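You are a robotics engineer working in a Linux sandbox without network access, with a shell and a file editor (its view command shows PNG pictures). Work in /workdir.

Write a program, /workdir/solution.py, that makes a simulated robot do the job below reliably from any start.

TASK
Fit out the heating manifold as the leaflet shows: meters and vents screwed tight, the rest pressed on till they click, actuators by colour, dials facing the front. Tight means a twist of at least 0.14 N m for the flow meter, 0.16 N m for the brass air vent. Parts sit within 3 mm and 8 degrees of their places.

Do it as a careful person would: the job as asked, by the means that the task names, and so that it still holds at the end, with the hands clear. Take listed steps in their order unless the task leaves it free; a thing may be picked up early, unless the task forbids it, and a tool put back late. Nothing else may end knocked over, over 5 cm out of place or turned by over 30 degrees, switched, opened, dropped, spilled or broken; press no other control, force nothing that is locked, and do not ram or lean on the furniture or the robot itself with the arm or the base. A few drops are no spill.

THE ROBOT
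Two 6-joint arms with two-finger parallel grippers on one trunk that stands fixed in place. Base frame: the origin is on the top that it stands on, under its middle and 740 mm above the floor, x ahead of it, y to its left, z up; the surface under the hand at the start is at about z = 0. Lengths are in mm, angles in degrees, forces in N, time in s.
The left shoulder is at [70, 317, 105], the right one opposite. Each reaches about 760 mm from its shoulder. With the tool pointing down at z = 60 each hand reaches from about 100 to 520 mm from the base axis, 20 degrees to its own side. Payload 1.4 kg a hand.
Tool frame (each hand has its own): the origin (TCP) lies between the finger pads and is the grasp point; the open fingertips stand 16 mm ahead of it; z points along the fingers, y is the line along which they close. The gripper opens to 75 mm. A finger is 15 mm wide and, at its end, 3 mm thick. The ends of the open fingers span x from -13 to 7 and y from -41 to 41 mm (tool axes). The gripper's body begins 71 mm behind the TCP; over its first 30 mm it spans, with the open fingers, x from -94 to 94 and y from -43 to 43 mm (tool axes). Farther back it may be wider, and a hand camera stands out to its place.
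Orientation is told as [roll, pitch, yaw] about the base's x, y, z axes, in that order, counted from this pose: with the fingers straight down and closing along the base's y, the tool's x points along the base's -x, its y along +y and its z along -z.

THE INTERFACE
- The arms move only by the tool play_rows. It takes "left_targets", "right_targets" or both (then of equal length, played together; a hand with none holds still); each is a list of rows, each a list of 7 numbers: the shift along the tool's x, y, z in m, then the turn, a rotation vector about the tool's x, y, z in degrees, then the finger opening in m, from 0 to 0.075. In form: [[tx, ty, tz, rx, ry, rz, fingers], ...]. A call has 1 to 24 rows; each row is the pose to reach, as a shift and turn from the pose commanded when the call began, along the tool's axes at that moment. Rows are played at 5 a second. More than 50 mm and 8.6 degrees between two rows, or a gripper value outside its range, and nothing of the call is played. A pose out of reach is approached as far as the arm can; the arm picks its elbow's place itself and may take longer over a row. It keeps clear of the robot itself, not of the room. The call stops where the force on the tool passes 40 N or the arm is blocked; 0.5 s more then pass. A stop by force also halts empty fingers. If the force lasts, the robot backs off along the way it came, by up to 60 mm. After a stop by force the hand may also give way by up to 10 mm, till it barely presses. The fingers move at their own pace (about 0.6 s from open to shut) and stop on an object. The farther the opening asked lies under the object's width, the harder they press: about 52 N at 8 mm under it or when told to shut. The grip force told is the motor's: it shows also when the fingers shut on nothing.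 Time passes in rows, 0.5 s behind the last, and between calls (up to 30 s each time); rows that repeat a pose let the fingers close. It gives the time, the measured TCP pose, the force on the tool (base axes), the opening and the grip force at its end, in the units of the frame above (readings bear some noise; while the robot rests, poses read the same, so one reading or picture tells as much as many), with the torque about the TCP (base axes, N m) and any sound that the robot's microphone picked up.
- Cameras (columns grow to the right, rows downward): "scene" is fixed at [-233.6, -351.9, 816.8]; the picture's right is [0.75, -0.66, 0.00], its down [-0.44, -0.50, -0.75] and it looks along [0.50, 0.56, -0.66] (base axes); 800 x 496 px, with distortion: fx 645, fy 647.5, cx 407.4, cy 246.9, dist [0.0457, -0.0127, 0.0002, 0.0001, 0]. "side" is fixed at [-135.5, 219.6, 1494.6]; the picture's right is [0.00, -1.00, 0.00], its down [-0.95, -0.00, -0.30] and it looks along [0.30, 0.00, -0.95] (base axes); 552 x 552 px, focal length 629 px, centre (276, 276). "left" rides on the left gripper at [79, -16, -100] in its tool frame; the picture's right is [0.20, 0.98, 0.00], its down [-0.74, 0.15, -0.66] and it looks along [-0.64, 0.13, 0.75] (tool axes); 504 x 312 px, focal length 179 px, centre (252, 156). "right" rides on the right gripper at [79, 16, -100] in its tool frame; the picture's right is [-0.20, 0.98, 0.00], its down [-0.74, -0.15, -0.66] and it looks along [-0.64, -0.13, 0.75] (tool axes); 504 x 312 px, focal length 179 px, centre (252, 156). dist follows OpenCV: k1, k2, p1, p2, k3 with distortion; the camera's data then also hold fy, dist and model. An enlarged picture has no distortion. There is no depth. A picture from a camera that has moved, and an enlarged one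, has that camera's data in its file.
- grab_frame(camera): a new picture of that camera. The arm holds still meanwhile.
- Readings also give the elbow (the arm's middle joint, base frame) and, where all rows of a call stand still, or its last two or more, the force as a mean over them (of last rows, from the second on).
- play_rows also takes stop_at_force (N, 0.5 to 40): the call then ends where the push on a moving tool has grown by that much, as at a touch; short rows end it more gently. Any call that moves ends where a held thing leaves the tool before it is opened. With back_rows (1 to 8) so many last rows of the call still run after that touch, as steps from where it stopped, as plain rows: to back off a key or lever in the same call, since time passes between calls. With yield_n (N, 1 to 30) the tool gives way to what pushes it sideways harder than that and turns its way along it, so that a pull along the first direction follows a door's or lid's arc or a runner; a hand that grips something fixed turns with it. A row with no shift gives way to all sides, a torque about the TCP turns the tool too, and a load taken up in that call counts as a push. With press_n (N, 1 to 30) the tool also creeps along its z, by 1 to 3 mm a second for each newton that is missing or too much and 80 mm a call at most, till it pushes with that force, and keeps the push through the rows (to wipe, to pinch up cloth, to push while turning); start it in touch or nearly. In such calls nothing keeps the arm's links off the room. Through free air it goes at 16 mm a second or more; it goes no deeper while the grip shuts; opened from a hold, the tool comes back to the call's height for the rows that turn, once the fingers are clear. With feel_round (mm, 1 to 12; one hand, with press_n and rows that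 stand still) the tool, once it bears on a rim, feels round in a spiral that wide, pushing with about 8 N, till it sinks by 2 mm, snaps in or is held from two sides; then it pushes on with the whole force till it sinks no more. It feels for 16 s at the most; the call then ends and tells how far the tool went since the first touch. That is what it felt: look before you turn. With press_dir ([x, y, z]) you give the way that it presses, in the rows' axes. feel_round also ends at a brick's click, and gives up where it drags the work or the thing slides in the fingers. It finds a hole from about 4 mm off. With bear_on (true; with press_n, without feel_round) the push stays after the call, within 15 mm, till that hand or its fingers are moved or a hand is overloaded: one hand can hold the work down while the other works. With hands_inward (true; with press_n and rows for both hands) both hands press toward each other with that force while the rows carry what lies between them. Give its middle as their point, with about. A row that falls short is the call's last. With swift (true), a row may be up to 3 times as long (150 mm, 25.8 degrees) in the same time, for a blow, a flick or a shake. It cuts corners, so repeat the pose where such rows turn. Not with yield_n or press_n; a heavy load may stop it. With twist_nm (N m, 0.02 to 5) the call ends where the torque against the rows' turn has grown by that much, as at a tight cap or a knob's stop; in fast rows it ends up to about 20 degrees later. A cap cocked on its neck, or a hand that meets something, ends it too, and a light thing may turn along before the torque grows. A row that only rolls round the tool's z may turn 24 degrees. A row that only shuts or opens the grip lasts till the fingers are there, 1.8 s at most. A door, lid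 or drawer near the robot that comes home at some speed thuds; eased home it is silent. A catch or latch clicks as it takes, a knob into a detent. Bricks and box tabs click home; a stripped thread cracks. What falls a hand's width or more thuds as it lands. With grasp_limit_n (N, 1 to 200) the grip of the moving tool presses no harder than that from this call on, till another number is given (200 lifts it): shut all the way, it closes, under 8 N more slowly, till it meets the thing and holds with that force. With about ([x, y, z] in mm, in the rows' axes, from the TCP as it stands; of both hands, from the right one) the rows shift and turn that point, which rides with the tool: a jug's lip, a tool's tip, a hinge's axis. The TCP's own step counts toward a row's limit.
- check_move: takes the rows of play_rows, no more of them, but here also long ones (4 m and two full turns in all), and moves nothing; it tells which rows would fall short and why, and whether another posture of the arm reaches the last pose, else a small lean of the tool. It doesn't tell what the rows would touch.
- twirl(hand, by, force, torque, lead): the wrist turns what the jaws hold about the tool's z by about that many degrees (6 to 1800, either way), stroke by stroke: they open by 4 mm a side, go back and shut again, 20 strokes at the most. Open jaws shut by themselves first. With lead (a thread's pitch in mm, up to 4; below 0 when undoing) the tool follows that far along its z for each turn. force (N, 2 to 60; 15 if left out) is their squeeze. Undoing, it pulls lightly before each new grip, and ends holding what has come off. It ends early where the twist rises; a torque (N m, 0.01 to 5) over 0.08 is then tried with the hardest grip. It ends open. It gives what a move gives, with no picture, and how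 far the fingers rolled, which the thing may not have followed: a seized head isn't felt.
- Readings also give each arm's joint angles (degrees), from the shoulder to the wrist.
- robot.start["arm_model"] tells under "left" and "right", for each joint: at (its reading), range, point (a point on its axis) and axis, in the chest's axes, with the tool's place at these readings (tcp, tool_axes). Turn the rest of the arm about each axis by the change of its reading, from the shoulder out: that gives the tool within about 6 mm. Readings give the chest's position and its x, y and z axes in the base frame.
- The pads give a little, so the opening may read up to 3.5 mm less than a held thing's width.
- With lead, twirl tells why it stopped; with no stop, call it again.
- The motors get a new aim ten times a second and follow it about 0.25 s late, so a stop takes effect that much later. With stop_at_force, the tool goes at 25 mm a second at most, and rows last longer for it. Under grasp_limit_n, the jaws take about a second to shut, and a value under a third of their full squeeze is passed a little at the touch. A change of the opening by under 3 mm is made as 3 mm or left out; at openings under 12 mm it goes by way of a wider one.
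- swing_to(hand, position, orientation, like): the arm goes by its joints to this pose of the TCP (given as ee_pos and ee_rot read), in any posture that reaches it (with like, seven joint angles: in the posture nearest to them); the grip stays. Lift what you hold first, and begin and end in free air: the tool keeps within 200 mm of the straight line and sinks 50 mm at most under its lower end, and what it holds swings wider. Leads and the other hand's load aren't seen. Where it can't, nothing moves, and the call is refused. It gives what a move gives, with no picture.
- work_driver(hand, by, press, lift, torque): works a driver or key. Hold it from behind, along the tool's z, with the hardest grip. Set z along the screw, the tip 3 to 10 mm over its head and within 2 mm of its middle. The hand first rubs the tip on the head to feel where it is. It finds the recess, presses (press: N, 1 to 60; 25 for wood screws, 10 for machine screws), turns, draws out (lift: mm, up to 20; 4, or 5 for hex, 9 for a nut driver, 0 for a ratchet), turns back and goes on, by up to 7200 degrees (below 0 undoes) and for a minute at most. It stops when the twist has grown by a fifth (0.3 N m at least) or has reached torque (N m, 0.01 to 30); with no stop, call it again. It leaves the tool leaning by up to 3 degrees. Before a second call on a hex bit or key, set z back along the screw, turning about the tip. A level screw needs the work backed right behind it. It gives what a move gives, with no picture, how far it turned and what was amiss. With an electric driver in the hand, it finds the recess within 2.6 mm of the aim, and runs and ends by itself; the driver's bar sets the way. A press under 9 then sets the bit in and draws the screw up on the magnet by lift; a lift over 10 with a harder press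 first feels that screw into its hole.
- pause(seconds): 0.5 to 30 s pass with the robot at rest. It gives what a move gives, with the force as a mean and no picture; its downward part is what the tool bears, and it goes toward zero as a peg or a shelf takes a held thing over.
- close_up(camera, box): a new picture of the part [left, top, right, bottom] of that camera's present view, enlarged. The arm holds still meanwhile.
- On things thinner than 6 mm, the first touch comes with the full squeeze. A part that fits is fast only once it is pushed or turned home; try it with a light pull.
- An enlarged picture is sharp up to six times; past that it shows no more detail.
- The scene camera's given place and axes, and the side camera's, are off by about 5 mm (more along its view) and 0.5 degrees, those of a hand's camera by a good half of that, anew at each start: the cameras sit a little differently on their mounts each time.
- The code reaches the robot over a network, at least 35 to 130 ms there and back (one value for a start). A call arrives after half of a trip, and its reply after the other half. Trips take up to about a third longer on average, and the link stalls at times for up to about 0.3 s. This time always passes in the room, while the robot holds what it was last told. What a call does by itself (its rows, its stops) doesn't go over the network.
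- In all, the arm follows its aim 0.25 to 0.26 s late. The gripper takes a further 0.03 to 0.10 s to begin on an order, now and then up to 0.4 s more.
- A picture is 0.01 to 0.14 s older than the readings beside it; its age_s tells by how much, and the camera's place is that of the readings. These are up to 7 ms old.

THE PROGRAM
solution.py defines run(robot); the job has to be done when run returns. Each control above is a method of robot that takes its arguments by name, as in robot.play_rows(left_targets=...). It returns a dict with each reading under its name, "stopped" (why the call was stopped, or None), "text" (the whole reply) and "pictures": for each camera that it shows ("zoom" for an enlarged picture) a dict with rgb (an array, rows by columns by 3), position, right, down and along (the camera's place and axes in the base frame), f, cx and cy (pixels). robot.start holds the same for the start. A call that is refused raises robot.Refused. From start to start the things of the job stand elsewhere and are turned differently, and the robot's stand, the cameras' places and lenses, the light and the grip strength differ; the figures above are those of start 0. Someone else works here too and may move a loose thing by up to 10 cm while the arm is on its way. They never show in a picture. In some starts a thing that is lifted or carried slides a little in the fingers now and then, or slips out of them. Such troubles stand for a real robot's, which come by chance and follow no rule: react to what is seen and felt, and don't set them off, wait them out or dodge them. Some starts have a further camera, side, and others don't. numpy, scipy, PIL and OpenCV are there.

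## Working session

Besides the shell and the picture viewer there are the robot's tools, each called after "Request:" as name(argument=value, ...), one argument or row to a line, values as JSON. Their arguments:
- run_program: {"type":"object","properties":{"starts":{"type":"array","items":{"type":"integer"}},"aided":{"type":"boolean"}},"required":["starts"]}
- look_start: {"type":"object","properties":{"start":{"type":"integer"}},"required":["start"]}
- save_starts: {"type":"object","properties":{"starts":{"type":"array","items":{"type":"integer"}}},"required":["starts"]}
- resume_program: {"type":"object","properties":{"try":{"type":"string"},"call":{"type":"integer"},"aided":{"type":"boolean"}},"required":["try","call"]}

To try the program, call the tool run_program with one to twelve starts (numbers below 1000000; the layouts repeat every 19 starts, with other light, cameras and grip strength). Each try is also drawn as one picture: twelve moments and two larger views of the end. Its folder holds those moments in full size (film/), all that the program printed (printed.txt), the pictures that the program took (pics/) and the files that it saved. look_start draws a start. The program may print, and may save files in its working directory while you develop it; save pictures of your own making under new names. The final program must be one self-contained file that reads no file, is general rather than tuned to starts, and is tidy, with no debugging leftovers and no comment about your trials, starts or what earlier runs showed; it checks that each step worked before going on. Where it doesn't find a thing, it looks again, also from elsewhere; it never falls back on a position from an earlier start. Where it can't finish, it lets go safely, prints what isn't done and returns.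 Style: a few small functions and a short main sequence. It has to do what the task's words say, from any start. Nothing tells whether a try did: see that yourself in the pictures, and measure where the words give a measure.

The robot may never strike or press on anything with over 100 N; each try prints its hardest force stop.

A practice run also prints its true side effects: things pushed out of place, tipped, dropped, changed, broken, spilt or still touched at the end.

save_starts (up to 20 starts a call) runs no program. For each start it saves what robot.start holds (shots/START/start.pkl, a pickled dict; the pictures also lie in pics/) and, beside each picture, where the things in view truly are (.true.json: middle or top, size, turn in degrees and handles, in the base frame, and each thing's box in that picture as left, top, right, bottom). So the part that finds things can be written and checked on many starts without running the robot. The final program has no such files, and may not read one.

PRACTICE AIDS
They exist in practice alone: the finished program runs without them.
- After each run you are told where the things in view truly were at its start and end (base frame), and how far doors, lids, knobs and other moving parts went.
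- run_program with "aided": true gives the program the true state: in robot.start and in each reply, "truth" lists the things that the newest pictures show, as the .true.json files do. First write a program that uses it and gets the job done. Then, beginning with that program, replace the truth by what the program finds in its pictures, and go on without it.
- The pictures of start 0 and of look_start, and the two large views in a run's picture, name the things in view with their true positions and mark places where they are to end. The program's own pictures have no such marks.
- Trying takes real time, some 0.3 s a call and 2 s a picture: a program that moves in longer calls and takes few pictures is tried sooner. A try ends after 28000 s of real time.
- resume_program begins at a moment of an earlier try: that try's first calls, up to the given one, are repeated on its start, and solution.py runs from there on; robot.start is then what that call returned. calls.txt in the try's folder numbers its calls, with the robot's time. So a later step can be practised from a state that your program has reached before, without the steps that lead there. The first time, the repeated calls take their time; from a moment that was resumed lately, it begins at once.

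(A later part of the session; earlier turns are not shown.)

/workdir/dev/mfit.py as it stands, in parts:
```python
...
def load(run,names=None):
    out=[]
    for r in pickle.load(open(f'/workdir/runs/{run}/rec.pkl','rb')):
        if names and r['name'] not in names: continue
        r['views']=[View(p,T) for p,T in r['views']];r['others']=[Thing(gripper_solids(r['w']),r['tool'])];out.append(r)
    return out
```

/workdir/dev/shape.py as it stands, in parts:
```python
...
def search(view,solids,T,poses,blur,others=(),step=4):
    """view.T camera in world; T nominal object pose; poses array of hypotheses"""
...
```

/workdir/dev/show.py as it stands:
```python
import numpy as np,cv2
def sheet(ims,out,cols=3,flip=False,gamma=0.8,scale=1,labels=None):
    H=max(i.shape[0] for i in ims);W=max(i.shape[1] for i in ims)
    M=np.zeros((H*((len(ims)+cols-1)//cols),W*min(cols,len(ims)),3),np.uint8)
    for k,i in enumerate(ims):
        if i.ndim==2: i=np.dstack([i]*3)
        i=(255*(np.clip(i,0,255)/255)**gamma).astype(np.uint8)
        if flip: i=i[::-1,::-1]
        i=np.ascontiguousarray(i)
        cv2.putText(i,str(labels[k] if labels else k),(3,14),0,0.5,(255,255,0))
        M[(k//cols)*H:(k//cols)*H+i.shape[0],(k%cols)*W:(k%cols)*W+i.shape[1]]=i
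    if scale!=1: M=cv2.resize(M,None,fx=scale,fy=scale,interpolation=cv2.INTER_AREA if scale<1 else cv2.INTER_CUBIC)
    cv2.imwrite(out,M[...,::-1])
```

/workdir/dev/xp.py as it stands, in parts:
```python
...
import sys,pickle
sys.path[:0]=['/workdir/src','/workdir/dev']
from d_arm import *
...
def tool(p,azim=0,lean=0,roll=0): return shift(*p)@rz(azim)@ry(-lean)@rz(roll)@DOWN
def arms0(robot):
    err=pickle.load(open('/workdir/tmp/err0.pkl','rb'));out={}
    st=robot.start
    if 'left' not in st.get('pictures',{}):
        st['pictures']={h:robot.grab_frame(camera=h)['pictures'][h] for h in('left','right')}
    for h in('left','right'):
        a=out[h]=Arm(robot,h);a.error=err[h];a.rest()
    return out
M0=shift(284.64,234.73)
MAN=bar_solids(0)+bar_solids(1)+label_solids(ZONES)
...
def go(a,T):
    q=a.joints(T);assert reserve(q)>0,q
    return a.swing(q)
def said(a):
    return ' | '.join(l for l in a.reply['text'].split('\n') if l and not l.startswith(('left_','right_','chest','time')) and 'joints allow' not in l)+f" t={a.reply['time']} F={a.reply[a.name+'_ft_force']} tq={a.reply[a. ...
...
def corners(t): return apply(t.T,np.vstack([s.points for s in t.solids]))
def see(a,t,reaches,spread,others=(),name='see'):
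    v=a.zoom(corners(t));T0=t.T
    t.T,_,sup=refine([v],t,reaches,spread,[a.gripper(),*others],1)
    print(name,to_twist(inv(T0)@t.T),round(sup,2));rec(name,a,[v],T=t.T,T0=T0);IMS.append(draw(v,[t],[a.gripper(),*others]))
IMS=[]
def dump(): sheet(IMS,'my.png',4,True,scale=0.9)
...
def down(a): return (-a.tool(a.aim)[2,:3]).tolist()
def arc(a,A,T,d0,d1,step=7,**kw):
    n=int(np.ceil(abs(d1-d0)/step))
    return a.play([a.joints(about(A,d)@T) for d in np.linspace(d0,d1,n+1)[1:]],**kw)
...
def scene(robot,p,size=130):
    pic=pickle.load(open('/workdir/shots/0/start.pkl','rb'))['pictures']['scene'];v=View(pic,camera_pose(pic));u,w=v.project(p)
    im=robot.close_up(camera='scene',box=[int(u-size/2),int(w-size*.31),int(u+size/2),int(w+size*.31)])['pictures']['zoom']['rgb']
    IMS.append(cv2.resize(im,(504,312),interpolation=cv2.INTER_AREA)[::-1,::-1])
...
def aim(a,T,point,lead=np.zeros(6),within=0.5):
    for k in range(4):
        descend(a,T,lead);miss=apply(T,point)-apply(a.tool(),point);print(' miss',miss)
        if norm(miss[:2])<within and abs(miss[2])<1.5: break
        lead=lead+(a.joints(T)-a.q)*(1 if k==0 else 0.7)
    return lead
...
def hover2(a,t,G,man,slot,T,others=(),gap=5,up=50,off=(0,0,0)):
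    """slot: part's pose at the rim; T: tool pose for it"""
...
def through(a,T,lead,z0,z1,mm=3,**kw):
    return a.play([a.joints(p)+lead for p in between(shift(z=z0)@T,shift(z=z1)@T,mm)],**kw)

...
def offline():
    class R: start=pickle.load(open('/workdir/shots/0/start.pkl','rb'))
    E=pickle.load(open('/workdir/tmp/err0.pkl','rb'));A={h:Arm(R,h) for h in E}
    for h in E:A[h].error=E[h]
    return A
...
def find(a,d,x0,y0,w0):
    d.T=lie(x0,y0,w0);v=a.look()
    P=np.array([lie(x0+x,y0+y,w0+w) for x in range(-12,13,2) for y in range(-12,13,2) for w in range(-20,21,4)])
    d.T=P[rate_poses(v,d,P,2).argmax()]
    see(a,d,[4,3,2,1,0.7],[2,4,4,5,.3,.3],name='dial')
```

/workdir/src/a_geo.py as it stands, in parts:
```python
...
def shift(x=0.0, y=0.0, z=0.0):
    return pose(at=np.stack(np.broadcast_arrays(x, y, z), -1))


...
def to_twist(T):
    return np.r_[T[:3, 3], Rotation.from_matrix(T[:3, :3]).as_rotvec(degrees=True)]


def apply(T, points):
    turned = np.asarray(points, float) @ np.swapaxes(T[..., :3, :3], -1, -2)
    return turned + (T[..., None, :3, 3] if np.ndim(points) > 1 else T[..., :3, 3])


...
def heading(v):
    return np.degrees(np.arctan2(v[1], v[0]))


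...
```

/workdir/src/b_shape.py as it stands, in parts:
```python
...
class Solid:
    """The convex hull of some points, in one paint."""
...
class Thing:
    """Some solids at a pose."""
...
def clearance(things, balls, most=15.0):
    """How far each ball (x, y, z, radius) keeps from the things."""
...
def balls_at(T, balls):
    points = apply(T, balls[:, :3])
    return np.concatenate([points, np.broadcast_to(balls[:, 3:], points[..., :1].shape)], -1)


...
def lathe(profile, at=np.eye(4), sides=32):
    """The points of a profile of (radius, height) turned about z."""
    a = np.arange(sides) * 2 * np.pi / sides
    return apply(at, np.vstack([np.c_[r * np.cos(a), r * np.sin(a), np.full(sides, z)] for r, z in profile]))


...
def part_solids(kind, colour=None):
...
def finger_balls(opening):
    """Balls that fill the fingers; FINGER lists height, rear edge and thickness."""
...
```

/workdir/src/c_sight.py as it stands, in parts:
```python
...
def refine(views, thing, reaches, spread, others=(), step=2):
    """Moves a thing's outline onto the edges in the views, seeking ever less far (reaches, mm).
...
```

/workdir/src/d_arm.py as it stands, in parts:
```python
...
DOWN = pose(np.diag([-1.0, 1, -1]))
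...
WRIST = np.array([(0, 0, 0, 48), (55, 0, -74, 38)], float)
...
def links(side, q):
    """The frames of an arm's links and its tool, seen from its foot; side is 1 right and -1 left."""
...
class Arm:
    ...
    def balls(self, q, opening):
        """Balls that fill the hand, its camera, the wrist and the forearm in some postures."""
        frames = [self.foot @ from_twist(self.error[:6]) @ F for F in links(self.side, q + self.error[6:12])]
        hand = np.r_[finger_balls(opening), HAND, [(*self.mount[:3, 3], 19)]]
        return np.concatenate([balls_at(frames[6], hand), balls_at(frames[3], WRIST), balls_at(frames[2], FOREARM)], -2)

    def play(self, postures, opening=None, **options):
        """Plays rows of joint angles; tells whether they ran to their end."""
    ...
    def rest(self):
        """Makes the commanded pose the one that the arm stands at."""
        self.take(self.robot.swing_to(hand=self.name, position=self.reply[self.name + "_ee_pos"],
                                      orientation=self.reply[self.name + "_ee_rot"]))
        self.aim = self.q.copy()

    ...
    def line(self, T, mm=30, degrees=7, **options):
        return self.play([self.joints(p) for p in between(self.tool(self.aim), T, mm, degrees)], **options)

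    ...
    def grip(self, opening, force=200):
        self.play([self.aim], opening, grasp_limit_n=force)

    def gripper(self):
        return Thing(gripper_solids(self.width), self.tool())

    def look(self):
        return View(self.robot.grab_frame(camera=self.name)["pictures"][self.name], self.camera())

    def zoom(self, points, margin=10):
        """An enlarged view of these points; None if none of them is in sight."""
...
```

Request:
run_program(
  starts=[0],
)

```text
start 0: the program ran to its end; ended at 48 s after 705 calls; force stops 0; side effects: none; picture: runs/026_start0/film.png
truly, at the start (base frame, mm): flow meter middle [274.0, -5.0, 53.0], turned -79.0 degrees; flow meter middle [287.0, -70.0, 53.0], turned -79.0 degrees; flow meter middle [299.0, -134.0, 53.0], turned -79.0 degrees; flow meter middle [336.0, 7.0, 53.0], turned -79.0 degrees; red locking collar middle [272.0, 581.0, 11.0], turned 39.0 degrees; red locking collar middle [69.0, 483.0, 11.0], turned -146.0 degrees; red locking collar middle [278.0, 741.0, 11.0], turned 90.0 degrees; red locking collar middle [521.0, 413.0, 11.0], turned 2.0 degrees; brass air vent middle [349.0, -57.0, 52.0], turned -79.0 degrees; brass air vent middle [362.0, -122.0, 52.0], turned -79.0 degrees; green actuator middle [354.0, 503.0, 26.0], turned -101.0 degrees; yellow actuator middle [382.0, 718.0, 21.0], turned 117.0 degrees; purple actuator middle [436.0, 539.0, 26.0], turned -75.0 degrees; orange actuator middle [365.0, 592.0, 26.0], turned -108.0 degrees; red valve handle middle [143.0, 505.0, 9.0], turned -176.0 degrees; blue valve handle middle [621.0, 540.0, 9.0], turned 140.0 degrees
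truly, at the end (base frame, mm): flow meter middle [274.0, -5.0, 53.0], turned -79.0 degrees; flow meter middle [287.0, -70.0, 53.0], turned -79.0 degrees; flow meter middle [299.0, -134.0, 53.0], turned -79.0 degrees; flow meter middle [336.0, 7.0, 53.0], turned -79.0 degrees; red locking collar middle [272.0, 581.0, 11.0], turned 39.0 degrees; red locking collar middle [69.0, 483.0, 11.0], turned -146.0 degrees; red locking collar middle [278.0, 741.0, 11.0], turned 90.0 degrees; red locking collar middle [521.0, 413.0, 11.0], turned 2.0 degrees; brass air vent middle [349.0, -57.0, 52.0], turned -79.0 degrees; brass air vent middle [362.0, -122.0, 52.0], turned -79.0 degrees; green actuator middle [354.0, 503.0, 26.0], turned -101.0 degrees; yellow actuator middle [382.0, 718.0, 21.0], turned 117.0 degrees; purple actuator middle [436.0, 539.0, 26.0], turned -75.0 degrees; orange actuator middle [365.0, 592.0, 26.0], turned -108.0 degrees; red valve handle middle [143.0, 505.0, 9.0], turned -176.0 degrees; blue valve handle middle [621.0, 540.0, 9.0], turned 140.0 degrees
[-89.  -18.1 136.8  54.5 108.5  51.4] every row is in reach
[  0.1 -11.3 125.8  43.1  43.  -56. ] every row is in reach
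[ 57.1 -11.5 127.   64.8  92.2  15.2] every row is in reach
[ 13.6 -26.  145.2  12.2 126.1  21.8] every row is in reach
[-64.2  12.1 108.6  68.7  90.2  27.5] every row is in reach
[  2.5  -5.8 115.9  49.9  52.  -54.4] every row is in reach
```

```bash
cd /workdir; cat > tmp/t2.py <<'E'
import sys,re,collections;sys.path.insert(0,'/workdir/dev')
from xp import *
A=offline();a=A['left'];D=pickle.load(open('runs/026_start0/out.pkl','rb'))
print(collections.Counter(re.sub(r'[\d.]+','N',d[2])[-150:] for d in D).most_common(8))
bad=np.array([d[2]!='every row is in reach' for d in D]);print(bad.sum())
Q=np.array([d[0] for d in D])
def seg(p,a_,b_):
    t=np.clip(((p-a_)*(b_-a_)).sum(-1)/((b_-a_)**2).sum(-1),0,1);return norm(p-a_-t[...,None]*(b_-a_),axis=-1)
F=[a.foot@f for f in links(-1,Q)]
hand=balls_at(F[6],np.r_[finger_balls(50),HAND]);cam=apply(F[6],a.mount[:3,3]);wr=balls_at(F[3],WRIST)
base=(np.array([60,300,0.]),np.array([60,300,105.]));sh,el=F[1][:,:3,3],F[2][:,:3,3]
post=(np.array([0,0,0.]),np.array([0,0,600.]))
feat=np.c_[seg(cam,*base),seg(cam,sh,el),(seg(hand[...,:3],*base)-hand[...,3]).min(1),(seg(hand[...,:3],sh[:,None],el[:,None])-hand[...,3]).min(1),(seg(wr[...,:3],sh[:,None],el[:,None])-wr[...,3]).min(1),(seg(hand[...,:3],*post)-hand[...,3]).min(1),seg(cam,*post),Q[:,3],Q[:,2]]
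print('cam-base cam-upper hand-base hand-upper wrist-upper hand-post cam-post q4 q3')
rem=bad.copy()
for k in range(feat.shape[1]):
    print(k,'min ok',np.sort(feat[~bad,k])[:4].round(),'bad below',(feat[bad,k]<feat[~bad,k].min()).sum());rem&=~(feat[:,k]<feat[~bad,k].min())
for k in np.nonzero(rem)[0]: print(feat[k].round(),Q[k].round(),D[k][2][-110:])
E
python3 tmp/t2.py
```

```text
[('every row is in reach', 546), ("nd would fall short: row N (row N: the arm would meet the robot's body; short by N mm and N degrees; no clear posture reaches the last pose from here)", 23), (' short by N mm and N degrees; no clear posture reaches the last pose from here; it does with the tool turned by [N, N, N] degrees about the base axes)', 20), ('ort by N mm and N degrees; no clear posture reaches the last pose from here; it does with the tool turned by [-N, -N, -N] degrees about the base axes)', 18), ('short by N mm and N degrees; no clear posture reaches the last pose from here; it does with the tool turned by [-N, N, N] degrees about the base axes)', 18), ('short by N mm and N degrees; no clear posture reaches the last pose from here; it does with the tool turned by [N, N, -N] degrees about the base axes)', 17), ("would fall short: row N, N (row N: the arm would meet the robot's body; short by N mm and N degrees; no clear posture reaches the last pose from here)", 16), ('hort by N mm and N degrees; no clear posture reaches the last pose from here; it does with the tool turned by [-N, N, -N] degrees about the base axes)', 15)]
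154
cam-base cam-upper hand-base hand-upper wrist-upper hand-post cam-post q4 q3
0 min ok [70. 70. 72. 77.] bad below 56
1 min ok [51. 53. 58. 59.] bad below 50
2 min ok [49. 49. 59. 62.] bad below 42
3 min ok [33. 36. 42. 48.] bad below 36
4 min ok [54. 55. 63. 77.] bad below 2
5 min ok [-5. 15. 18. 22.] bad below 10
6 min ok [ 61.  78.  94. 109.] bad below 6
7 min ok [-31. -29. -17. -14.] bad below 0
8 min ok [75. 79. 80. 82.] bad below 0
[113.  95.  95.  75. 162. 383. 386.  65. 138.] [-76. -10. 138.  65.  89.  27.] uld meet the robot's body; short by 24.0 mm and 5.0 degrees; no clear posture reaches the last pose from here)
[ 79.  63.  94.  78. 161. 378. 369.  57. 138.] [-32. -34. 138.  57.  79. -26.] ches the last pose from here; it does with the tool turned by [-14.0, -1.0, -6.0] degrees about the base axes)
[142. 125. 126. 106. 147.  23. 192.  40. 143.] [108. -27. 143.  40. 114.  37.] uld meet the robot's body; short by 17.0 mm and 4.0 degrees; another posture of the arm reaches the last pose)
[100.  80. 109.  90. 164.  91. 262.  62. 137.] [ 84. -10. 137.  62.  93. -31.] ould meet the robot's body; short by 9.0 mm and 2.0 degrees; no clear posture reaches the last pose from here)
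[158. 143.  67.  49. 164. 214. 205.  79. 137.] [ 27. -33. 137.  79. 110.  82.] eaches the last pose from here; it does with the tool turned by [-3.0, 14.0, 5.0] degrees about the base axes)
[144. 125. 157. 138. 159.  13. 188.  34. 139.] [ 85. -17. 139.  34.  73. -30.] ould meet the robot's body; short by 6.0 mm and 1.0 degrees; another posture of the arm reaches the last pose)
[220. 156. 225. 163. 204.  -5. 107.  73.  99.] [93. 12. 99. 73. 91.  7.] uld meet the robot's body; short by 19.0 mm and 5.0 degrees; no clear posture reaches the last pose from here)
[ 85.  53.  71.  64. 159. 331. 360.  68. 139.] [ -8.  -6. 139.  68.  98. -21.] eaches the last pose from here; it does with the tool turned by [-13.0, 4.0, 6.0] degrees about the base axes)
[ 84.  69.  92.  73. 117. 224. 276.  30. 153.] [ 37. -38. 153.  30.  84.  -9.] eaches the last pose from here; it does with the tool turned by [2.0, 14.0, -6.0] degrees about the base axes)
[158. 139. 170. 151. 172.  -2. 158.  32. 133.] [ 90. -30. 133.  32.  79. -11.] aches the last pose from here; it does with the tool turned by [3.0, 10.0, -11.0] degrees about the base axes)
[ 80.  60.  91.  72. 150.  44. 227.  45. 142.] [ 96. -24. 142.  45.  90.  -5.] eaches the last pose from here; it does with the tool turned by [12.0, 8.0, -3.0] degrees about the base axes)
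[ 78.  86.  73.  60.  59. 346. 379.  28. 169.] [-80. -76. 169.  28.  43. -21.] hes the last pose from here; it does with the tool turned by [-16.0, 14.0, -21.0] degrees about the base axes)
[189. 170. 202. 183. 178.   9. 147.  31. 130.] [ 80. -26. 130.  31.  52. -29.] eaches the last pose from here; it does with the tool turned by [5.0, 7.0, -12.0] degrees about the base axes)
[156. 120. 136. 116. 187.  41. 187.  71. 125.] [112.  -1. 125.  71. 100. -38.] ches the last pose from here; it does with the tool turned by [-4.0, -14.0, -3.0] degrees about the base axes)
[110. 112.  94.  79.  68. 177. 211.  20. 166.] [ 74. -59. 166.  20. 130.  22.] reaches the last pose from here; it does with the tool turned by [7.0, 13.0, 1.0] degrees about the base axes)
[154. 106. 147. 121. 195.  21. 191.  74. 120.] [103.   1. 120.  74.  96. -26.] reaches the last pose from here; it does with the tool turned by [9.0, 11.0, 4.0] degrees about the base axes)
[167. 153.  74.  55. 142. 379. 452.  66. 145.] [-84. -27. 145.  66. 101.  78.] ld meet the robot's body; short by 46.0 mm and 16.0 degrees; no clear posture reaches the last pose from here)
[103.  97. 104.  87.  80. 384. 409.  16. 163.] [-89. -56. 163.  16.  87.  -5.] ches the last pose from here; it does with the tool turned by [-12.0, -5.0, -8.0] degrees about the base axes)
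[226. 170. 140. 117. 193.  76. 142.  83. 121.] [132.  -8. 121.  83. 112. -58.]  (1 is at the shoulder); short by 15.0 mm and 189.0 degrees; another posture of the arm reaches the last pose)
[118.  93. 126. 102. 182.  41. 194.  59. 128.] [ 85.   0. 128.  59.  91.   1.] eaches the last pose from here; it does with the tool turned by [-2.0, 15.0, 2.0] degrees about the base axes)
[ 78.  67.  52.  36. 133. 161. 337.  71. 148.] [ 46. -45. 148.  71.  59. -71.] uld meet the robot's body; short by 25.0 mm and 6.0 degrees; no clear posture reaches the last pose from here)
[ 83.  89.  65.  57.  76. 232. 264.  38. 164.] [ 47. -67. 164.  38. 139.  32.] eaches the last pose from here; it does with the tool turned by [-2.0, 15.0, 1.0] degrees about the base axes)
[ 75.  85.  82.  72.  90. 309. 359.  44. 161.] [-33. -50. 161.  44.  33. -56.] uld meet the robot's body; short by 28.0 mm and 7.0 degrees; another posture of the arm reaches the last pose)
[ 82.  56.  89.  69. 169.  88. 279.  70. 134.] [ 98. -35. 134.  70.  85. -23.] eaches the last pose from here; it does with the tool turned by [8.0, 13.0, -3.0] degrees about the base axes)
[145. 109. 142. 121. 189.  30. 199.  71. 124.] [109.  -5. 124.  71.  94. -32.] ches the last pose from here; it does with the tool turned by [-2.0, -15.0, -2.0] degrees about the base axes)
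[183. 180. 164. 145.  90.   9. 145. -14. 161.] [ 74. -23. 161. -14.  44. -22.] uld meet the robot's body; short by 22.0 mm and 6.0 degrees; no clear posture reaches the last pose from here)
[ 74.  58.  81.  65. 149.  83. 263.  62. 143.] [105. -16. 143.  62.  93. -28.] uld meet the robot's body; short by 29.0 mm and 5.0 degrees; no clear posture reaches the last pose from here)
[ 72.  53.  74.  56. 122. 107. 237.  37. 151.] [ 75. -64. 151.  37.  90.  -1.] ches the last pose from here; it does with the tool turned by [18.0, 17.0, -17.0] degrees about the base axes)
[101.  90.  58.  44. 161. 246. 396.  84. 138.] [-12. -40. 138.  84.  59. -84.] uld meet the robot's body; short by 12.0 mm and 4.0 degrees; no clear posture reaches the last pose from here)
[145. 123. 135. 112. 182.  31. 181.  61. 128.] [ 91.  -4. 128.  61.  90.  24.] eaches the last pose from here; it does with the tool turned by [-6.0, 14.0, 1.0] degrees about the base axes)
[124.  92. 113.  99. 177.  54. 211.  69. 131.] [112.  -2. 131.  69.  99. -30.] reaches the last pose from here; it does with the tool turned by [4.0, 29.0, 7.0] degrees about the base axes)
[297. 267. 193. 173. 198. 481. 589.  70. 117.] [-108.   -0.  117.   70.   81.   82.]  (1 is at the shoulder); short by 15.0 mm and 162.0 degrees; another posture of the arm reaches the last pose)
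[ 71.  51.  84.  65. 139. 380. 375.  49. 146.] [-54. -48. 146.  49.  63. -33.] hes the last pose from here; it does with the tool turned by [-11.0, -3.0, -10.0] degrees about the base axes)
[ 78.  75.  63.  51. 109. 273. 382.  57. 155.] [-11. -42. 155.  57.  64. -62.] eaches the last pose from here; it does with the tool turned by [3.0, 14.0, -6.0] degrees about the base axes)
[ 83.  64.  95.  76. 148. 348. 349.  56. 143.] [-132.  -47.  143.   56.   47.  -50.] ches the last pose from here; it does with the tool turned by [-3.0, -9.0, -11.0] degrees about the base axes)
[268. 178. 247. 168. 204.  -2.  91.  84.  89.] [95. 16. 89. 84. 88. 29.] uld meet the robot's body; short by 19.0 mm and 9.0 degrees; no clear posture reaches the last pose from here)
[119. 117. 101.  89.  96. 172. 197.  29. 159.] [ 70. -42. 159.  29. 128.  36.] aches the last pose from here; it does with the tool turned by [-3.0, 13.0, -7.0] degrees about the base axes)
[224. 181. 230. 185. 204.  -3.  87.  61. 103.] [ 92.  14. 103.  61.  92.  10.] ould meet the robot's body; short by 7.0 mm and 1.0 degrees; no clear posture reaches the last pose from here)
[121. 114. 133. 119. 123. 432. 422.  19. 151.] [-93. -22. 151.  19.  79. -19.] ches the last pose from here; it does with the tool turned by [-4.0, -12.0, -8.0] degrees about the base axes)
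[ 79.  60.  75.  55. 124. 212. 248.  39. 151.] [ 51. -60. 151.  39. 107.  10.] reaches the last pose from here; it does with the tool turned by [8.0, 13.0, 1.0] degrees about the base axes)
[ 74.  87.  81.  70.  79. 328. 353.  37. 164.] [-137.  -57.  164.   37.   39.  -45.] ches the last pose from here; it does with the tool turned by [-2.0, -7.0, -13.0] degrees about the base axes)
[ 78.  74.  74.  58.  82.  89. 232.  28. 163.] [107. -65. 163.  28.  97.   3.] aches the last pose from here; it does with the tool turned by [-2.0, -9.0, 12.0] degrees about the base axes)
[156. 139. 151. 132. 138.  -2. 162.  20. 146.] [107. -25. 146.  20. 105.  14.] uld meet the robot's body; short by 37.0 mm and 5.0 degrees; no clear posture reaches the last pose from here)
[ 76.  60.  89.  73. 158. 349. 369.  75. 139.] [-73. -48. 139.  75.  17. -72.] ches the last pose from here; it does with the tool turned by [-1.0, 10.0, -11.0] degrees about the base axes)
[176. 160. 155. 135. 130.  14. 154.  25. 149.] [119. -31. 149.  25. 140.  41.] uld meet the robot's body; short by 10.0 mm and 4.0 degrees; no clear posture reaches the last pose from here)
[112.  62.  63.  47. 168. 287. 351.  79. 135.] [ 15. -14. 135.  79.  98. -25.] ould meet the robot's body; short by 9.0 mm and 2.0 degrees; no clear posture reaches the last pose from here)
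[111.  99.  90.  70. 147. 394. 397.  61. 143.] [-69. -26. 143.  61.  82. -55.] ches the last pose from here; it does with the tool turned by [-14.0, -3.0, -2.0] degrees about the base axes)
[186. 167. 196. 177. 164.  22. 136.  20. 137.] [ 81. -36. 137.  20.  50. -19.] eaches the last pose from here; it does with the tool turned by [3.0, 5.0, -14.0] degrees about the base axes)
[246. 227. 147. 127. 179.  54. 203.  65. 130.] [ 94. -11. 130.  65. 100. -92.]  (1 is at the shoulder); short by 16.0 mm and 152.0 degrees; another posture of the arm reaches the last pose)
[ 81.  66.  95.  80. 155. 356. 362.  46. 140.] [-48. -56. 140.  46.  78. -11.] ches the last pose from here; it does with the tool turned by [-8.0, -5.0, -12.0] degrees about the base axes)
[159. 123.  65.  47. 165. 189. 188.  80. 136.] [ 33. -11. 136.  80.  76.  36.] uld meet the robot's body; short by 14.0 mm and 5.0 degrees; no clear posture reaches the last pose from here)
[ 94.  82.  96.  77. 157. 127. 311.  64. 139.] [ 63. -30. 139.  64.  80. -45.] eaches the last pose from here; it does with the tool turned by [9.0, 28.0, -6.0] degrees about the base axes)
[131. 120.  90.  72. 146. 396. 411.  60. 143.] [-72. -21. 143.  60.  88. -61.] uld meet the robot's body; short by 24.0 mm and 6.0 degrees; no clear posture reaches the last pose from here)
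[128. 111.  58.  41. 147. 321. 434.  85. 141.] [ -57.  -26.  141.   85.   54. -113.] aches the last pose from here; it does with the tool turned by [6.0, 25.0, -16.0] degrees about the base axes)
[113.  88.  92.  71. 168. 386. 392.  69. 135.] [-92. -10. 135.  69.  89.  22.] uld meet the robot's body; short by 24.0 mm and 6.0 degrees; no clear posture reaches the last pose from here)
[229. 211. 142. 123. 178.  57. 159.  69. 130.] [  91.   -5.  130.   69.   64. -112.] d meet the robot's body; short by 36.0 mm and 276.0 degrees; another posture of the arm reaches the last pose)
[126.  93.  85.  76. 174. 388. 405.  73. 132.] [-100.   -4.  132.   73.   86.   22.] hes the last pose from here; it does with the tool turned by [-15.0, 24.0, -11.0] degrees about the base axes)
[108.  85.  78.  59. 157. 126. 296.  69. 139.] [ 79. -14. 139.  69.  99. -37.] ld meet the robot's body; short by 43.0 mm and 11.0 degrees; no clear posture reaches the last pose from here)
[ 80.  62.  95.  77. 157.  82. 245.  49. 140.] [ 73. -35. 140.  49.  84. -13.] aches the last pose from here; it does with the tool turned by [-1.0, 13.0, -7.0] degrees about the base axes)
[ 73.  54.  85.  66. 131. 376. 366.  44. 149.] [-102.  -46.  149.   44.   67.  -31.] hes the last pose from here; it does with the tool turned by [-5.0, -10.0, -10.0] degrees about the base axes)
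[233. 185. 232. 182. 204.  -3. 101.  67. 101.] [ 93.   3. 101.  67.  97.  22.] uld meet the robot's body; short by 18.0 mm and 5.0 degrees; no clear posture reaches the last pose from here)
```

```bash
cd /workdir; cat > tmp/t2.py <<'E'
import sys,re,collections;sys.path.insert(0,'/workdir/dev')
from xp import *
A=offline();a=A['left'];D=pickle.load(open('runs/026_start0/out.pkl','rb'))
D=[d for d in D if d[2]=='every row is in reach' or (re.search(r'short: row 8 |short: row 7, 8 ',d[2]) and 'robot\'s body' in d[2])]
bad=np.array([d[2]!='every row is in reach' for d in D]);print(len(D),bad.sum())
Q=np.array([d[0] for d in D])
def seg(p,a_,b_):
    t=np.clip(((p-a_)*(b_-a_)).sum(-1)/((b_-a_)**2).sum(-1),0,1);return norm(p-a_-t[...,None]*(b_-a_),axis=-1)
F=[a.foot@f for f in links(-1,Q)];a.error=a.error*0
B=a.balls(Q,75)[:,:-5]
sh,el=F[1][:,None,:3,3],F[2][:,None,:3,3]
def feats(p):
    px,py,pz,br,ur,fr,fz,pr,cr,lx=p
    b=B.copy();b[:,-3,3]=cr
    plate=Thing([Solid('dark',box((60-px,60+px),(300-py,300+py),(-1,pz)))],np.eye(4))
    base=Thing([Solid('dark',lathe([(br,0),(br,140)],shift(60,300),12))],np.eye(4))
    foot=Thing([Solid('dark',lathe([(fr,0),(fr,fz)],sides=12))],np.eye(4))
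    return np.c_[clearance([plate],b,60).min(1),clearance([base],b,60).min(1),(seg(b[...,:3],sh,el)-b[...,3]-ur).min(1),clearance([foot],b,60).min(1),(seg(b[...,:3],np.array([0,0,0.]),np.array([lx,0,700.]))-b[...,3]-pr).min(1)]
def loss(p):
    m=feats(p).min(1);return np.where(bad,3*np.tanh(np.maximum(m+2,0)/10),np.tanh(np.maximum(2-m,0)/10)).sum()
p=np.array([40,100,20,50,40,55,60,20,22,0.]);best=loss(p);rng=np.random.default_rng(0)
for k in range(250):
    n=p+rng.normal(size=10)*np.r_[[6]*8,3,30]*(rng.random(10)<0.3);n[:9]=np.maximum(n[:9],3);l=loss(n)
    if l<best:p,best=n,l
f=feats(p);m=f.min(1);print(p,best,'missed',(bad&(m>0)).sum(),np.sort(m[bad])[-8:],'false',(~bad&(m<0)).sum(),np.bincount(f[bad].argmin(1)))
E
python3 tmp/t2.py
```

```text
675 129
[  47.9  115.9   55.5   49.9   41.4   57.1   57.5   45.1   20.8 -234.9] 18.15205530328034 missed 4 [-2.  -2.  -2.  -0.2  0.   1.   1.7  5. ] false 19 [30 13 71  3 12]
```

```bash
cd /workdir; cat > solution.py <<'E'
import sys;sys.path.insert(0,'/workdir/dev')
from xp import *
def run(robot):
    A=arms0(robot);a=A['right'];man=Thing(MAN,M0);b=A['left']
    try:
        go(b,tool([100,560,260],80,30))
        go(a,tool([350,-280,230],0,30));go(a,tool([230,-100,200],50,30));go(a,tool([163,20,100],70,0))
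        d=Thing(part_solids('dial'));find(a,d,163,20,72)
        c=apply(d.T,(0,0,51));az=heading(d.T[:3,2])
        T=shift(*c)@rz(az)@ry(15)@DOWN@shift(1,0,-11.5)
        go(a,shift(z=40)@T);a.line(shift(z=30)@T,opening=60);lead=aim(a,shift(z=15)@T,(0,0,0),within=1);through(a,T,lead,15,0);print(said(a),to_twist(inv(T)@a.tool()))
        see(a,d,[2,1,0.7],[1,2,2,3,.3,.3],name='open')
        a.grip(0);G=inv(a.tool())@d.T;print(said(a),G[:3,3])
        a.line(shift(z=60)@T,15);d.T=a.tool()@G;see(a,d,[2,1,0.7],[.7,2,2,3,.4,2],name='held');G=inv(a.tool())@d.T
        go(a,tool([200,80,240],70,75));go(a,tool([250,250,220],70,75))
        slot=shift(0,136.8,108.8);T=M0@slot@rz(250)@inv(G)
        T,G,lead=hover2(a,d,G,man,slot,T,gap=5,up=30)
        S=T@G;rel=lambda:to_twist(inv(S)@a.tool()@G);print(rel())
        through(a,T,lead,5,-10,2);print(said(a),rel());scene(robot,S[:3,3]+[0,0,20],80);IMS.append(a.zoom(corners(d)).rgb)
        through(a,T,lead,-10,-20,2);print(said(a),rel());scene(robot,S[:3,3]+[0,0,20],80);IMS.append(a.zoom(corners(d)).rgb)
        pickle.dump((G,S),open('/workdir/tmp/G.pkl','wb'))
    finally: dump()
E
```

```text
(no output)
```

Request:
run_program(
  starts=[0],
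)

```text
start 0: the program ran to its end; ended at 38 s after 35 calls; force stops 0; side effects: mani dial0 is still touched; picture: runs/027_start0/film.png
truly, at the start (base frame, mm): flow meter middle [274.0, -5.0, 53.0], turned -79.0 degrees; flow meter middle [287.0, -70.0, 53.0], turned -79.0 degrees; flow meter middle [299.0, -134.0, 53.0], turned -79.0 degrees; flow meter middle [336.0, 7.0, 53.0], turned -79.0 degrees; red locking collar middle [272.0, 581.0, 11.0], turned 39.0 degrees; red locking collar middle [69.0, 483.0, 11.0], turned -146.0 degrees; red locking collar middle [278.0, 741.0, 11.0], turned 90.0 degrees; red locking collar middle [521.0, 413.0, 11.0], turned 2.0 degrees; brass air vent middle [349.0, -57.0, 52.0], turned -79.0 degrees; brass air vent middle [362.0, -122.0, 52.0], turned -79.0 degrees; green actuator middle [354.0, 503.0, 26.0], turned -101.0 degrees; yellow actuator middle [382.0, 718.0, 21.0], turned 117.0 degrees; purple actuator middle [436.0, 539.0, 26.0], turned -75.0 degrees; orange actuator middle [365.0, 592.0, 26.0], turned -108.0 degrees; red valve handle middle [143.0, 505.0, 9.0], turned -176.0 degrees; blue valve handle middle [621.0, 540.0, 9.0], turned 140.0 degrees
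truly, at the end (base frame, mm): flow meter middle [274.0, -5.0, 53.0], turned -79.0 degrees; flow meter middle [287.0, -70.0, 53.0], turned -79.0 degrees; flow meter middle [299.0, -134.0, 53.0], turned -79.0 degrees; flow meter middle [336.0, 7.0, 53.0], turned -79.0 degrees; red locking collar middle [272.0, 581.0, 11.0], turned 39.0 degrees; red locking collar middle [69.0, 483.0, 11.0], turned -146.0 degrees; red locking collar middle [278.0, 741.0, 11.0], turned 90.0 degrees; red locking collar middle [521.0, 413.0, 11.0], turned 2.0 degrees; brass air vent middle [349.0, -57.0, 52.0], turned -79.0 degrees; brass air vent middle [362.0, -122.0, 52.0], turned -79.0 degrees; green actuator middle [354.0, 503.0, 26.0], turned -101.0 degrees; yellow actuator middle [382.0, 718.0, 21.0], turned 117.0 degrees; purple actuator middle [436.0, 539.0, 26.0], turned -75.0 degrees; orange actuator middle [365.0, 592.0, 26.0], turned -108.0 degrees; red valve handle middle [143.0, 505.0, 9.0], turned -176.0 degrees; blue valve handle middle [621.0, 540.0, 9.0], turned 140.0 degrees
dial [-1.5  2.   0.5  0.8 -0.1  0. ] 0.75
 miss [-1.2 -0.8 -5.3]
 miss [0.8 0.5 0.6]
 t=19.0 F=[-0.5, -0.2, 0.9] tq=[-0.03, 0.03, 0.0] w=60.0 g=0.1 [ 0.3  0.9  0.3  0.   0.  -0.1]
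open [ 0.4  0.  -0.3  0.4 -0.1  0. ] 0.71
 t=20.2 F=[-0.3, 0.5, 3.0] tq=[0.02, -0.03, -0.05] w=38.5 g=51.6 [47.8 -0.8 23.7]
held [ 0.  -1.5  0.3 -1.  -0.1  0.1] 0.67
man [-0.8  2.1  2.   0.6 -0.2  0.3] 0.89 [-1.8  1.   3.4]
hover [ 0.4 -0.3 -0.1 -0.4 -0.2 -0.2] 0.75
 miss [ 0.3 -0.3  0.5]
[-0.2 -0.4  4.5 -0.3 -0.2 -0.2]
 t=36.0 F=[0.8, -0.1, 0.0] tq=[-0.07, 0.05, -0.03] w=38.5 g=52.2 [-1.7 -0.3 -6.6 -0.2  0.4 -0.2]
 t=37.7 F=[-1.1, -0.9, 3.6] tq=[-0.16, 0.1, 0.01] w=38.5 g=51.9 [-5.  -0.3 -6.5 -0.2  1.7 -0.3]
```

View /workdir/runs/027_start0/my.png

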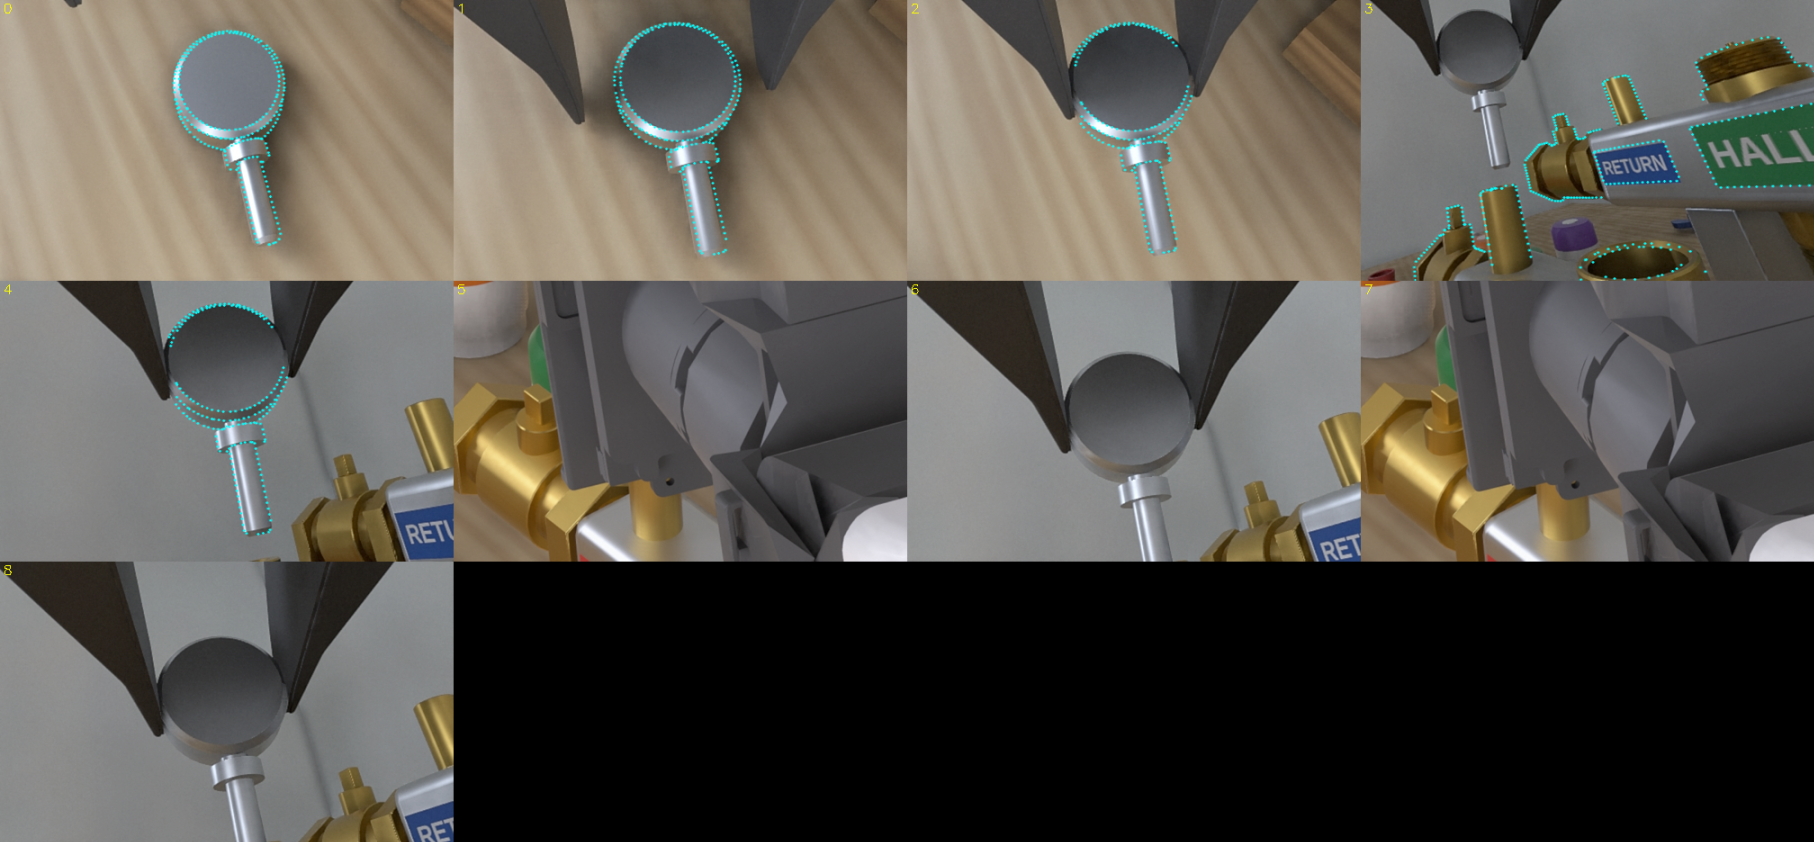

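```bash
cd /workdir; cat > solution.py <<'E'
import sys;sys.path.insert(0,'/workdir/dev')
from xp import *
def run(robot):
    A=arms0(robot);a=A['right'];man=Thing(MAN,M0);b=A['left'];a.opening=0
    G,S=pickle.load(open('/workdir/tmp/G.pkl','rb'));rel=lambda:to_twist(inv(S)@a.tool()@G)
    shot=lambda:IMS.append(a.zoom(apply(S,box((-25,25),(-25,25),(-25,65)))).rgb)
    try:
        shot();print(rel())
        for p in (5,10,15,22):
            a.play([a.aim]*6,press_n=p,press_dir=down(a));print(p,said(a),rel());a.rest();shot()
        a.grip(60);print(said(a));a.line(a.tool(a.aim)@shift(z=-40));print(said(a));shot()
        a.line(a.tool(a.aim)@shift(z=-150));scene(robot,S[:3,3]+[0,0,20],80)
    finally: dump()
E
tail -5 runs/027_start0/calls.txt
```

```text
31 36.0 s close_up
32 36.1 s close_up
33 37.7 s play_rows
34 37.8 s close_up
35 37.8 s close_up
```

Request:
resume_program(
  try="027_start0",
  call=32,
)

```text
start 0: the program ran to its end; ended at 52 s after 22 calls; force stops 0; side effects: none; picture: runs/028_start0/film.png
truly, at the start (base frame, mm): flow meter middle [274.0, -5.0, 53.0], turned -79.0 degrees; flow meter middle [287.0, -70.0, 53.0], turned -79.0 degrees; flow meter middle [299.0, -134.0, 53.0], turned -79.0 degrees; flow meter middle [336.0, 7.0, 53.0], turned -79.0 degrees; red locking collar middle [272.0, 581.0, 11.0], turned 39.0 degrees; red locking collar middle [69.0, 483.0, 11.0], turned -146.0 degrees; red locking collar middle [278.0, 741.0, 11.0], turned 90.0 degrees; red locking collar middle [521.0, 413.0, 11.0], turned 2.0 degrees; brass air vent middle [349.0, -57.0, 52.0], turned -79.0 degrees; brass air vent middle [362.0, -122.0, 52.0], turned -79.0 degrees; green actuator middle [354.0, 503.0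, 26.0], turned -101.0 degrees; yellow actuator middle [382.0, 718.0, 21.0], turned 117.0 degrees; purple actuator middle [436.0, 539.0, 26.0], turned -75.0 degrees; orange actuator middle [365.0, 592.0, 26.0], turned -108.0 degrees; red valve handle middle [143.0, 505.0, 9.0], turned -176.0 degrees; blue valve handle middle [621.0, 540.0, 9.0], turned 140.0 degrees
truly, at the end (base frame, mm): flow meter middle [274.0, -5.0, 53.0], turned -79.0 degrees; flow meter middle [287.0, -70.0, 53.0], turned -79.0 degrees; flow meter middle [299.0, -134.0, 53.0], turned -79.0 degrees; flow meter middle [336.0, 7.0, 53.0], turned -79.0 degrees; red locking collar middle [272.0, 581.0, 11.0], turned 39.0 degrees; red locking collar middle [69.0, 483.0, 11.0], turned -146.0 degrees; red locking collar middle [278.0, 741.0, 11.0], turned 90.0 degrees; red locking collar middle [521.0, 413.0, 11.0], turned 2.0 degrees; brass air vent middle [349.0, -57.0, 52.0], turned -79.0 degrees; brass air vent middle [362.0, -122.0, 52.0], turned -79.0 degrees; green actuator middle [354.0, 503.0, 26.0], turned -101.0 degrees; yellow actuator middle [382.0, 718.0, 21.0], turned 117.0 degrees; purple actuator middle [436.0, 539.0, 26.0], turned -75.0 degrees; orange actuator middle [365.0, 592.0, 26.0], turned -108.0 degrees; red valve handle middle [143.0, 505.0, 9.0], turned -176.0 degrees; blue valve handle middle [621.0, 540.0, 9.0], turned 140.0 degrees
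[-1.6  0.5 -5.8 -0.3  0.4 -0.3]
5  t=39.6 F=[-0.2, -0.6, 2.3] tq=[-0.14, 0.06, 0.01] w=38.5 g=51.6 [-3.9  0.4 -6.1 -0.3  1.3 -0.3]
10  t=42.2 F=[0.7, 0.8, 3.4] tq=[-0.21, 0.02, 0.03] w=38.5 g=52.3 [-8.   0.5 -6.7 -0.3  3.6 -0.4]
15  t=44.9 F=[-0.1, -1.8, 4.5] tq=[-0.18, 0.02, -0.01] w=38.5 g=51.8 [-14.6   1.1  -7.4  -0.4   7.5  -0.5]
22  t=47.5 F=[-1.4, -3.6, 3.3] tq=[-0.21, 0.07, 0.02] w=38.5 g=51.2 [-18.9   1.3  -7.3  -0.5  11.2  -0.7]
 t=49.3 F=[1.0, -0.8, -0.1] tq=[0.01, -0.01, 0.0] w=60.4 g=0.1
 t=50.3 F=[1.9, 2.6, 0.2] tq=[-0.05, 0.04, -0.01] w=60.4 g=0.1
```

View /workdir/runs/028_start0/my.png

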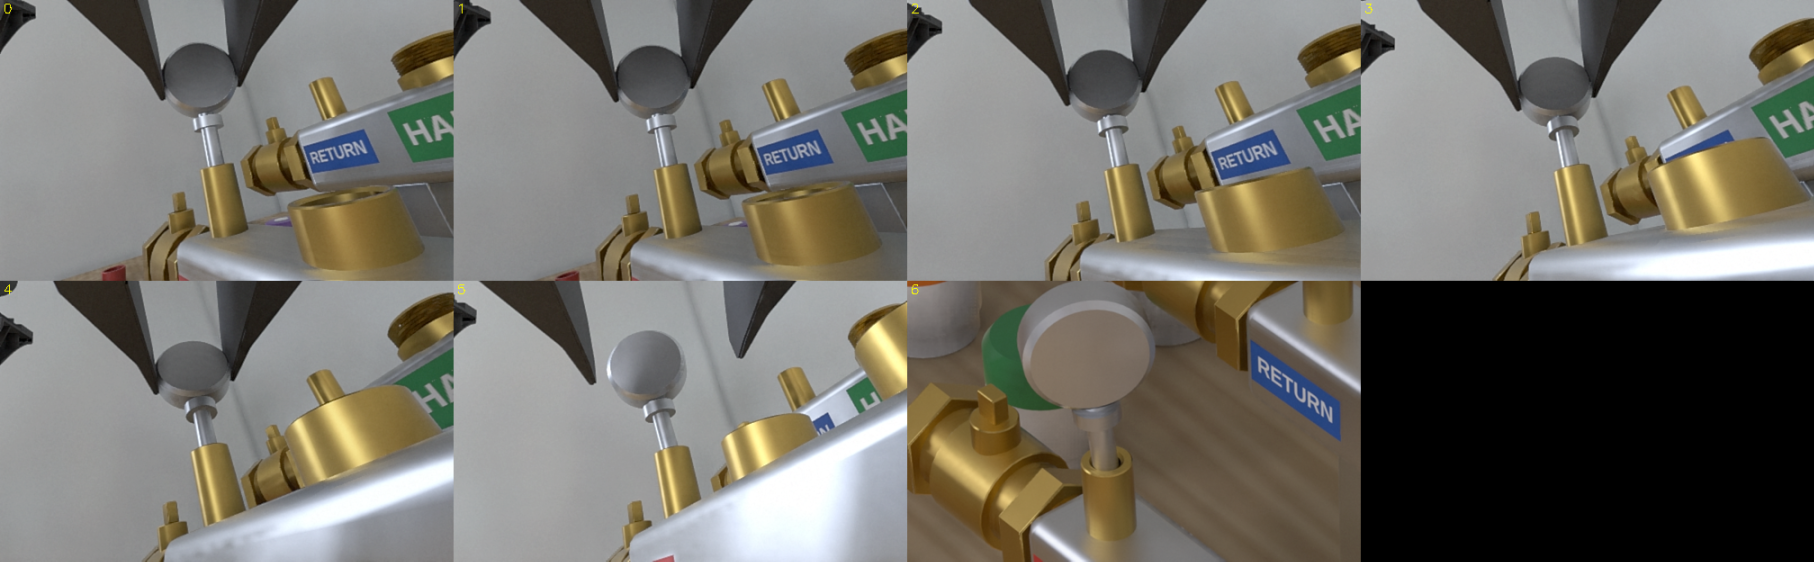

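```bash
cd /workdir; cat > solution.py <<'E'
import sys;sys.path.insert(0,'/workdir/dev')
from xp import *
def run(robot):
    A=arms0(robot);b=A['right'];man=Thing(MAN,M0);a=A['left']
    b.line(shift(z=80)@b.tool());go(b,tool([230,-100,200],50,30));go(b,tool([350,-280,230],0,30))
    d=Thing(part_solids('dial'),M0@shift(0,136.8,100)@rz(250));S=M0@shift(0,136.8,108.8)
    shot=lambda:IMS.append(a.zoom(apply(S,box((-25,25),(-25,25),(-25,65)))).rgb)
    try:
        T=tool([284.6,371.5,158],-20,25);go(a,shift(z=60)@T);a.line(shift(z=25)@T,opening=40)
        vs=[a.zoom(apply(S,box((-50,50),(-70,70),(-20,20))),0),a.look()]
        man.T,_,sup=refine(vs,man,[5,3,2,1,0.7],[4,4,4,.4,.4,.4],[a.gripper(),d],2);S=man.T@shift(0,136.8,108.8)
        d.T=S@shift(z=-9)@rz(250);see(a,d,[4,3,2,1,.7],[1,1,4,3,3,5],[man]);print(to_twist(inv(S)@d.T))
        T=tool(apply(d.T,(0,0,58)),-20,25);lead=aim(a,shift(z=20)@T,(0,0,0));through(a,T,lead,20,0);a.grip(0);print(said(a));shot()
        G=inv(a.tool())@d.T;rel=lambda:(to_twist(inv(S@rz(250))@a.tool()@G))
        for p in (5,10,15,22,30):
            a.play([a.aim]*5,press_n=p,press_dir=down(a));print(p,said(a),rel());shot()
        a.rest();a.grip(40);shot();a.rest()
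        a.grip(0,20);T=a.tool(a.aim);print(said(a))
        for k in range(4):
            arc(a,S,T,k*20,k*20+20,4);print(said(a),rel())
        shot();a.grip(40);a.line(shift(z=40)@a.tool());shot();scene(robot,S[:3,3]+[0,0,20],80)
    finally: dump()
E
tail -1 runs/028_start0/calls.txt
```

```text
54 52.2 s close_up
```

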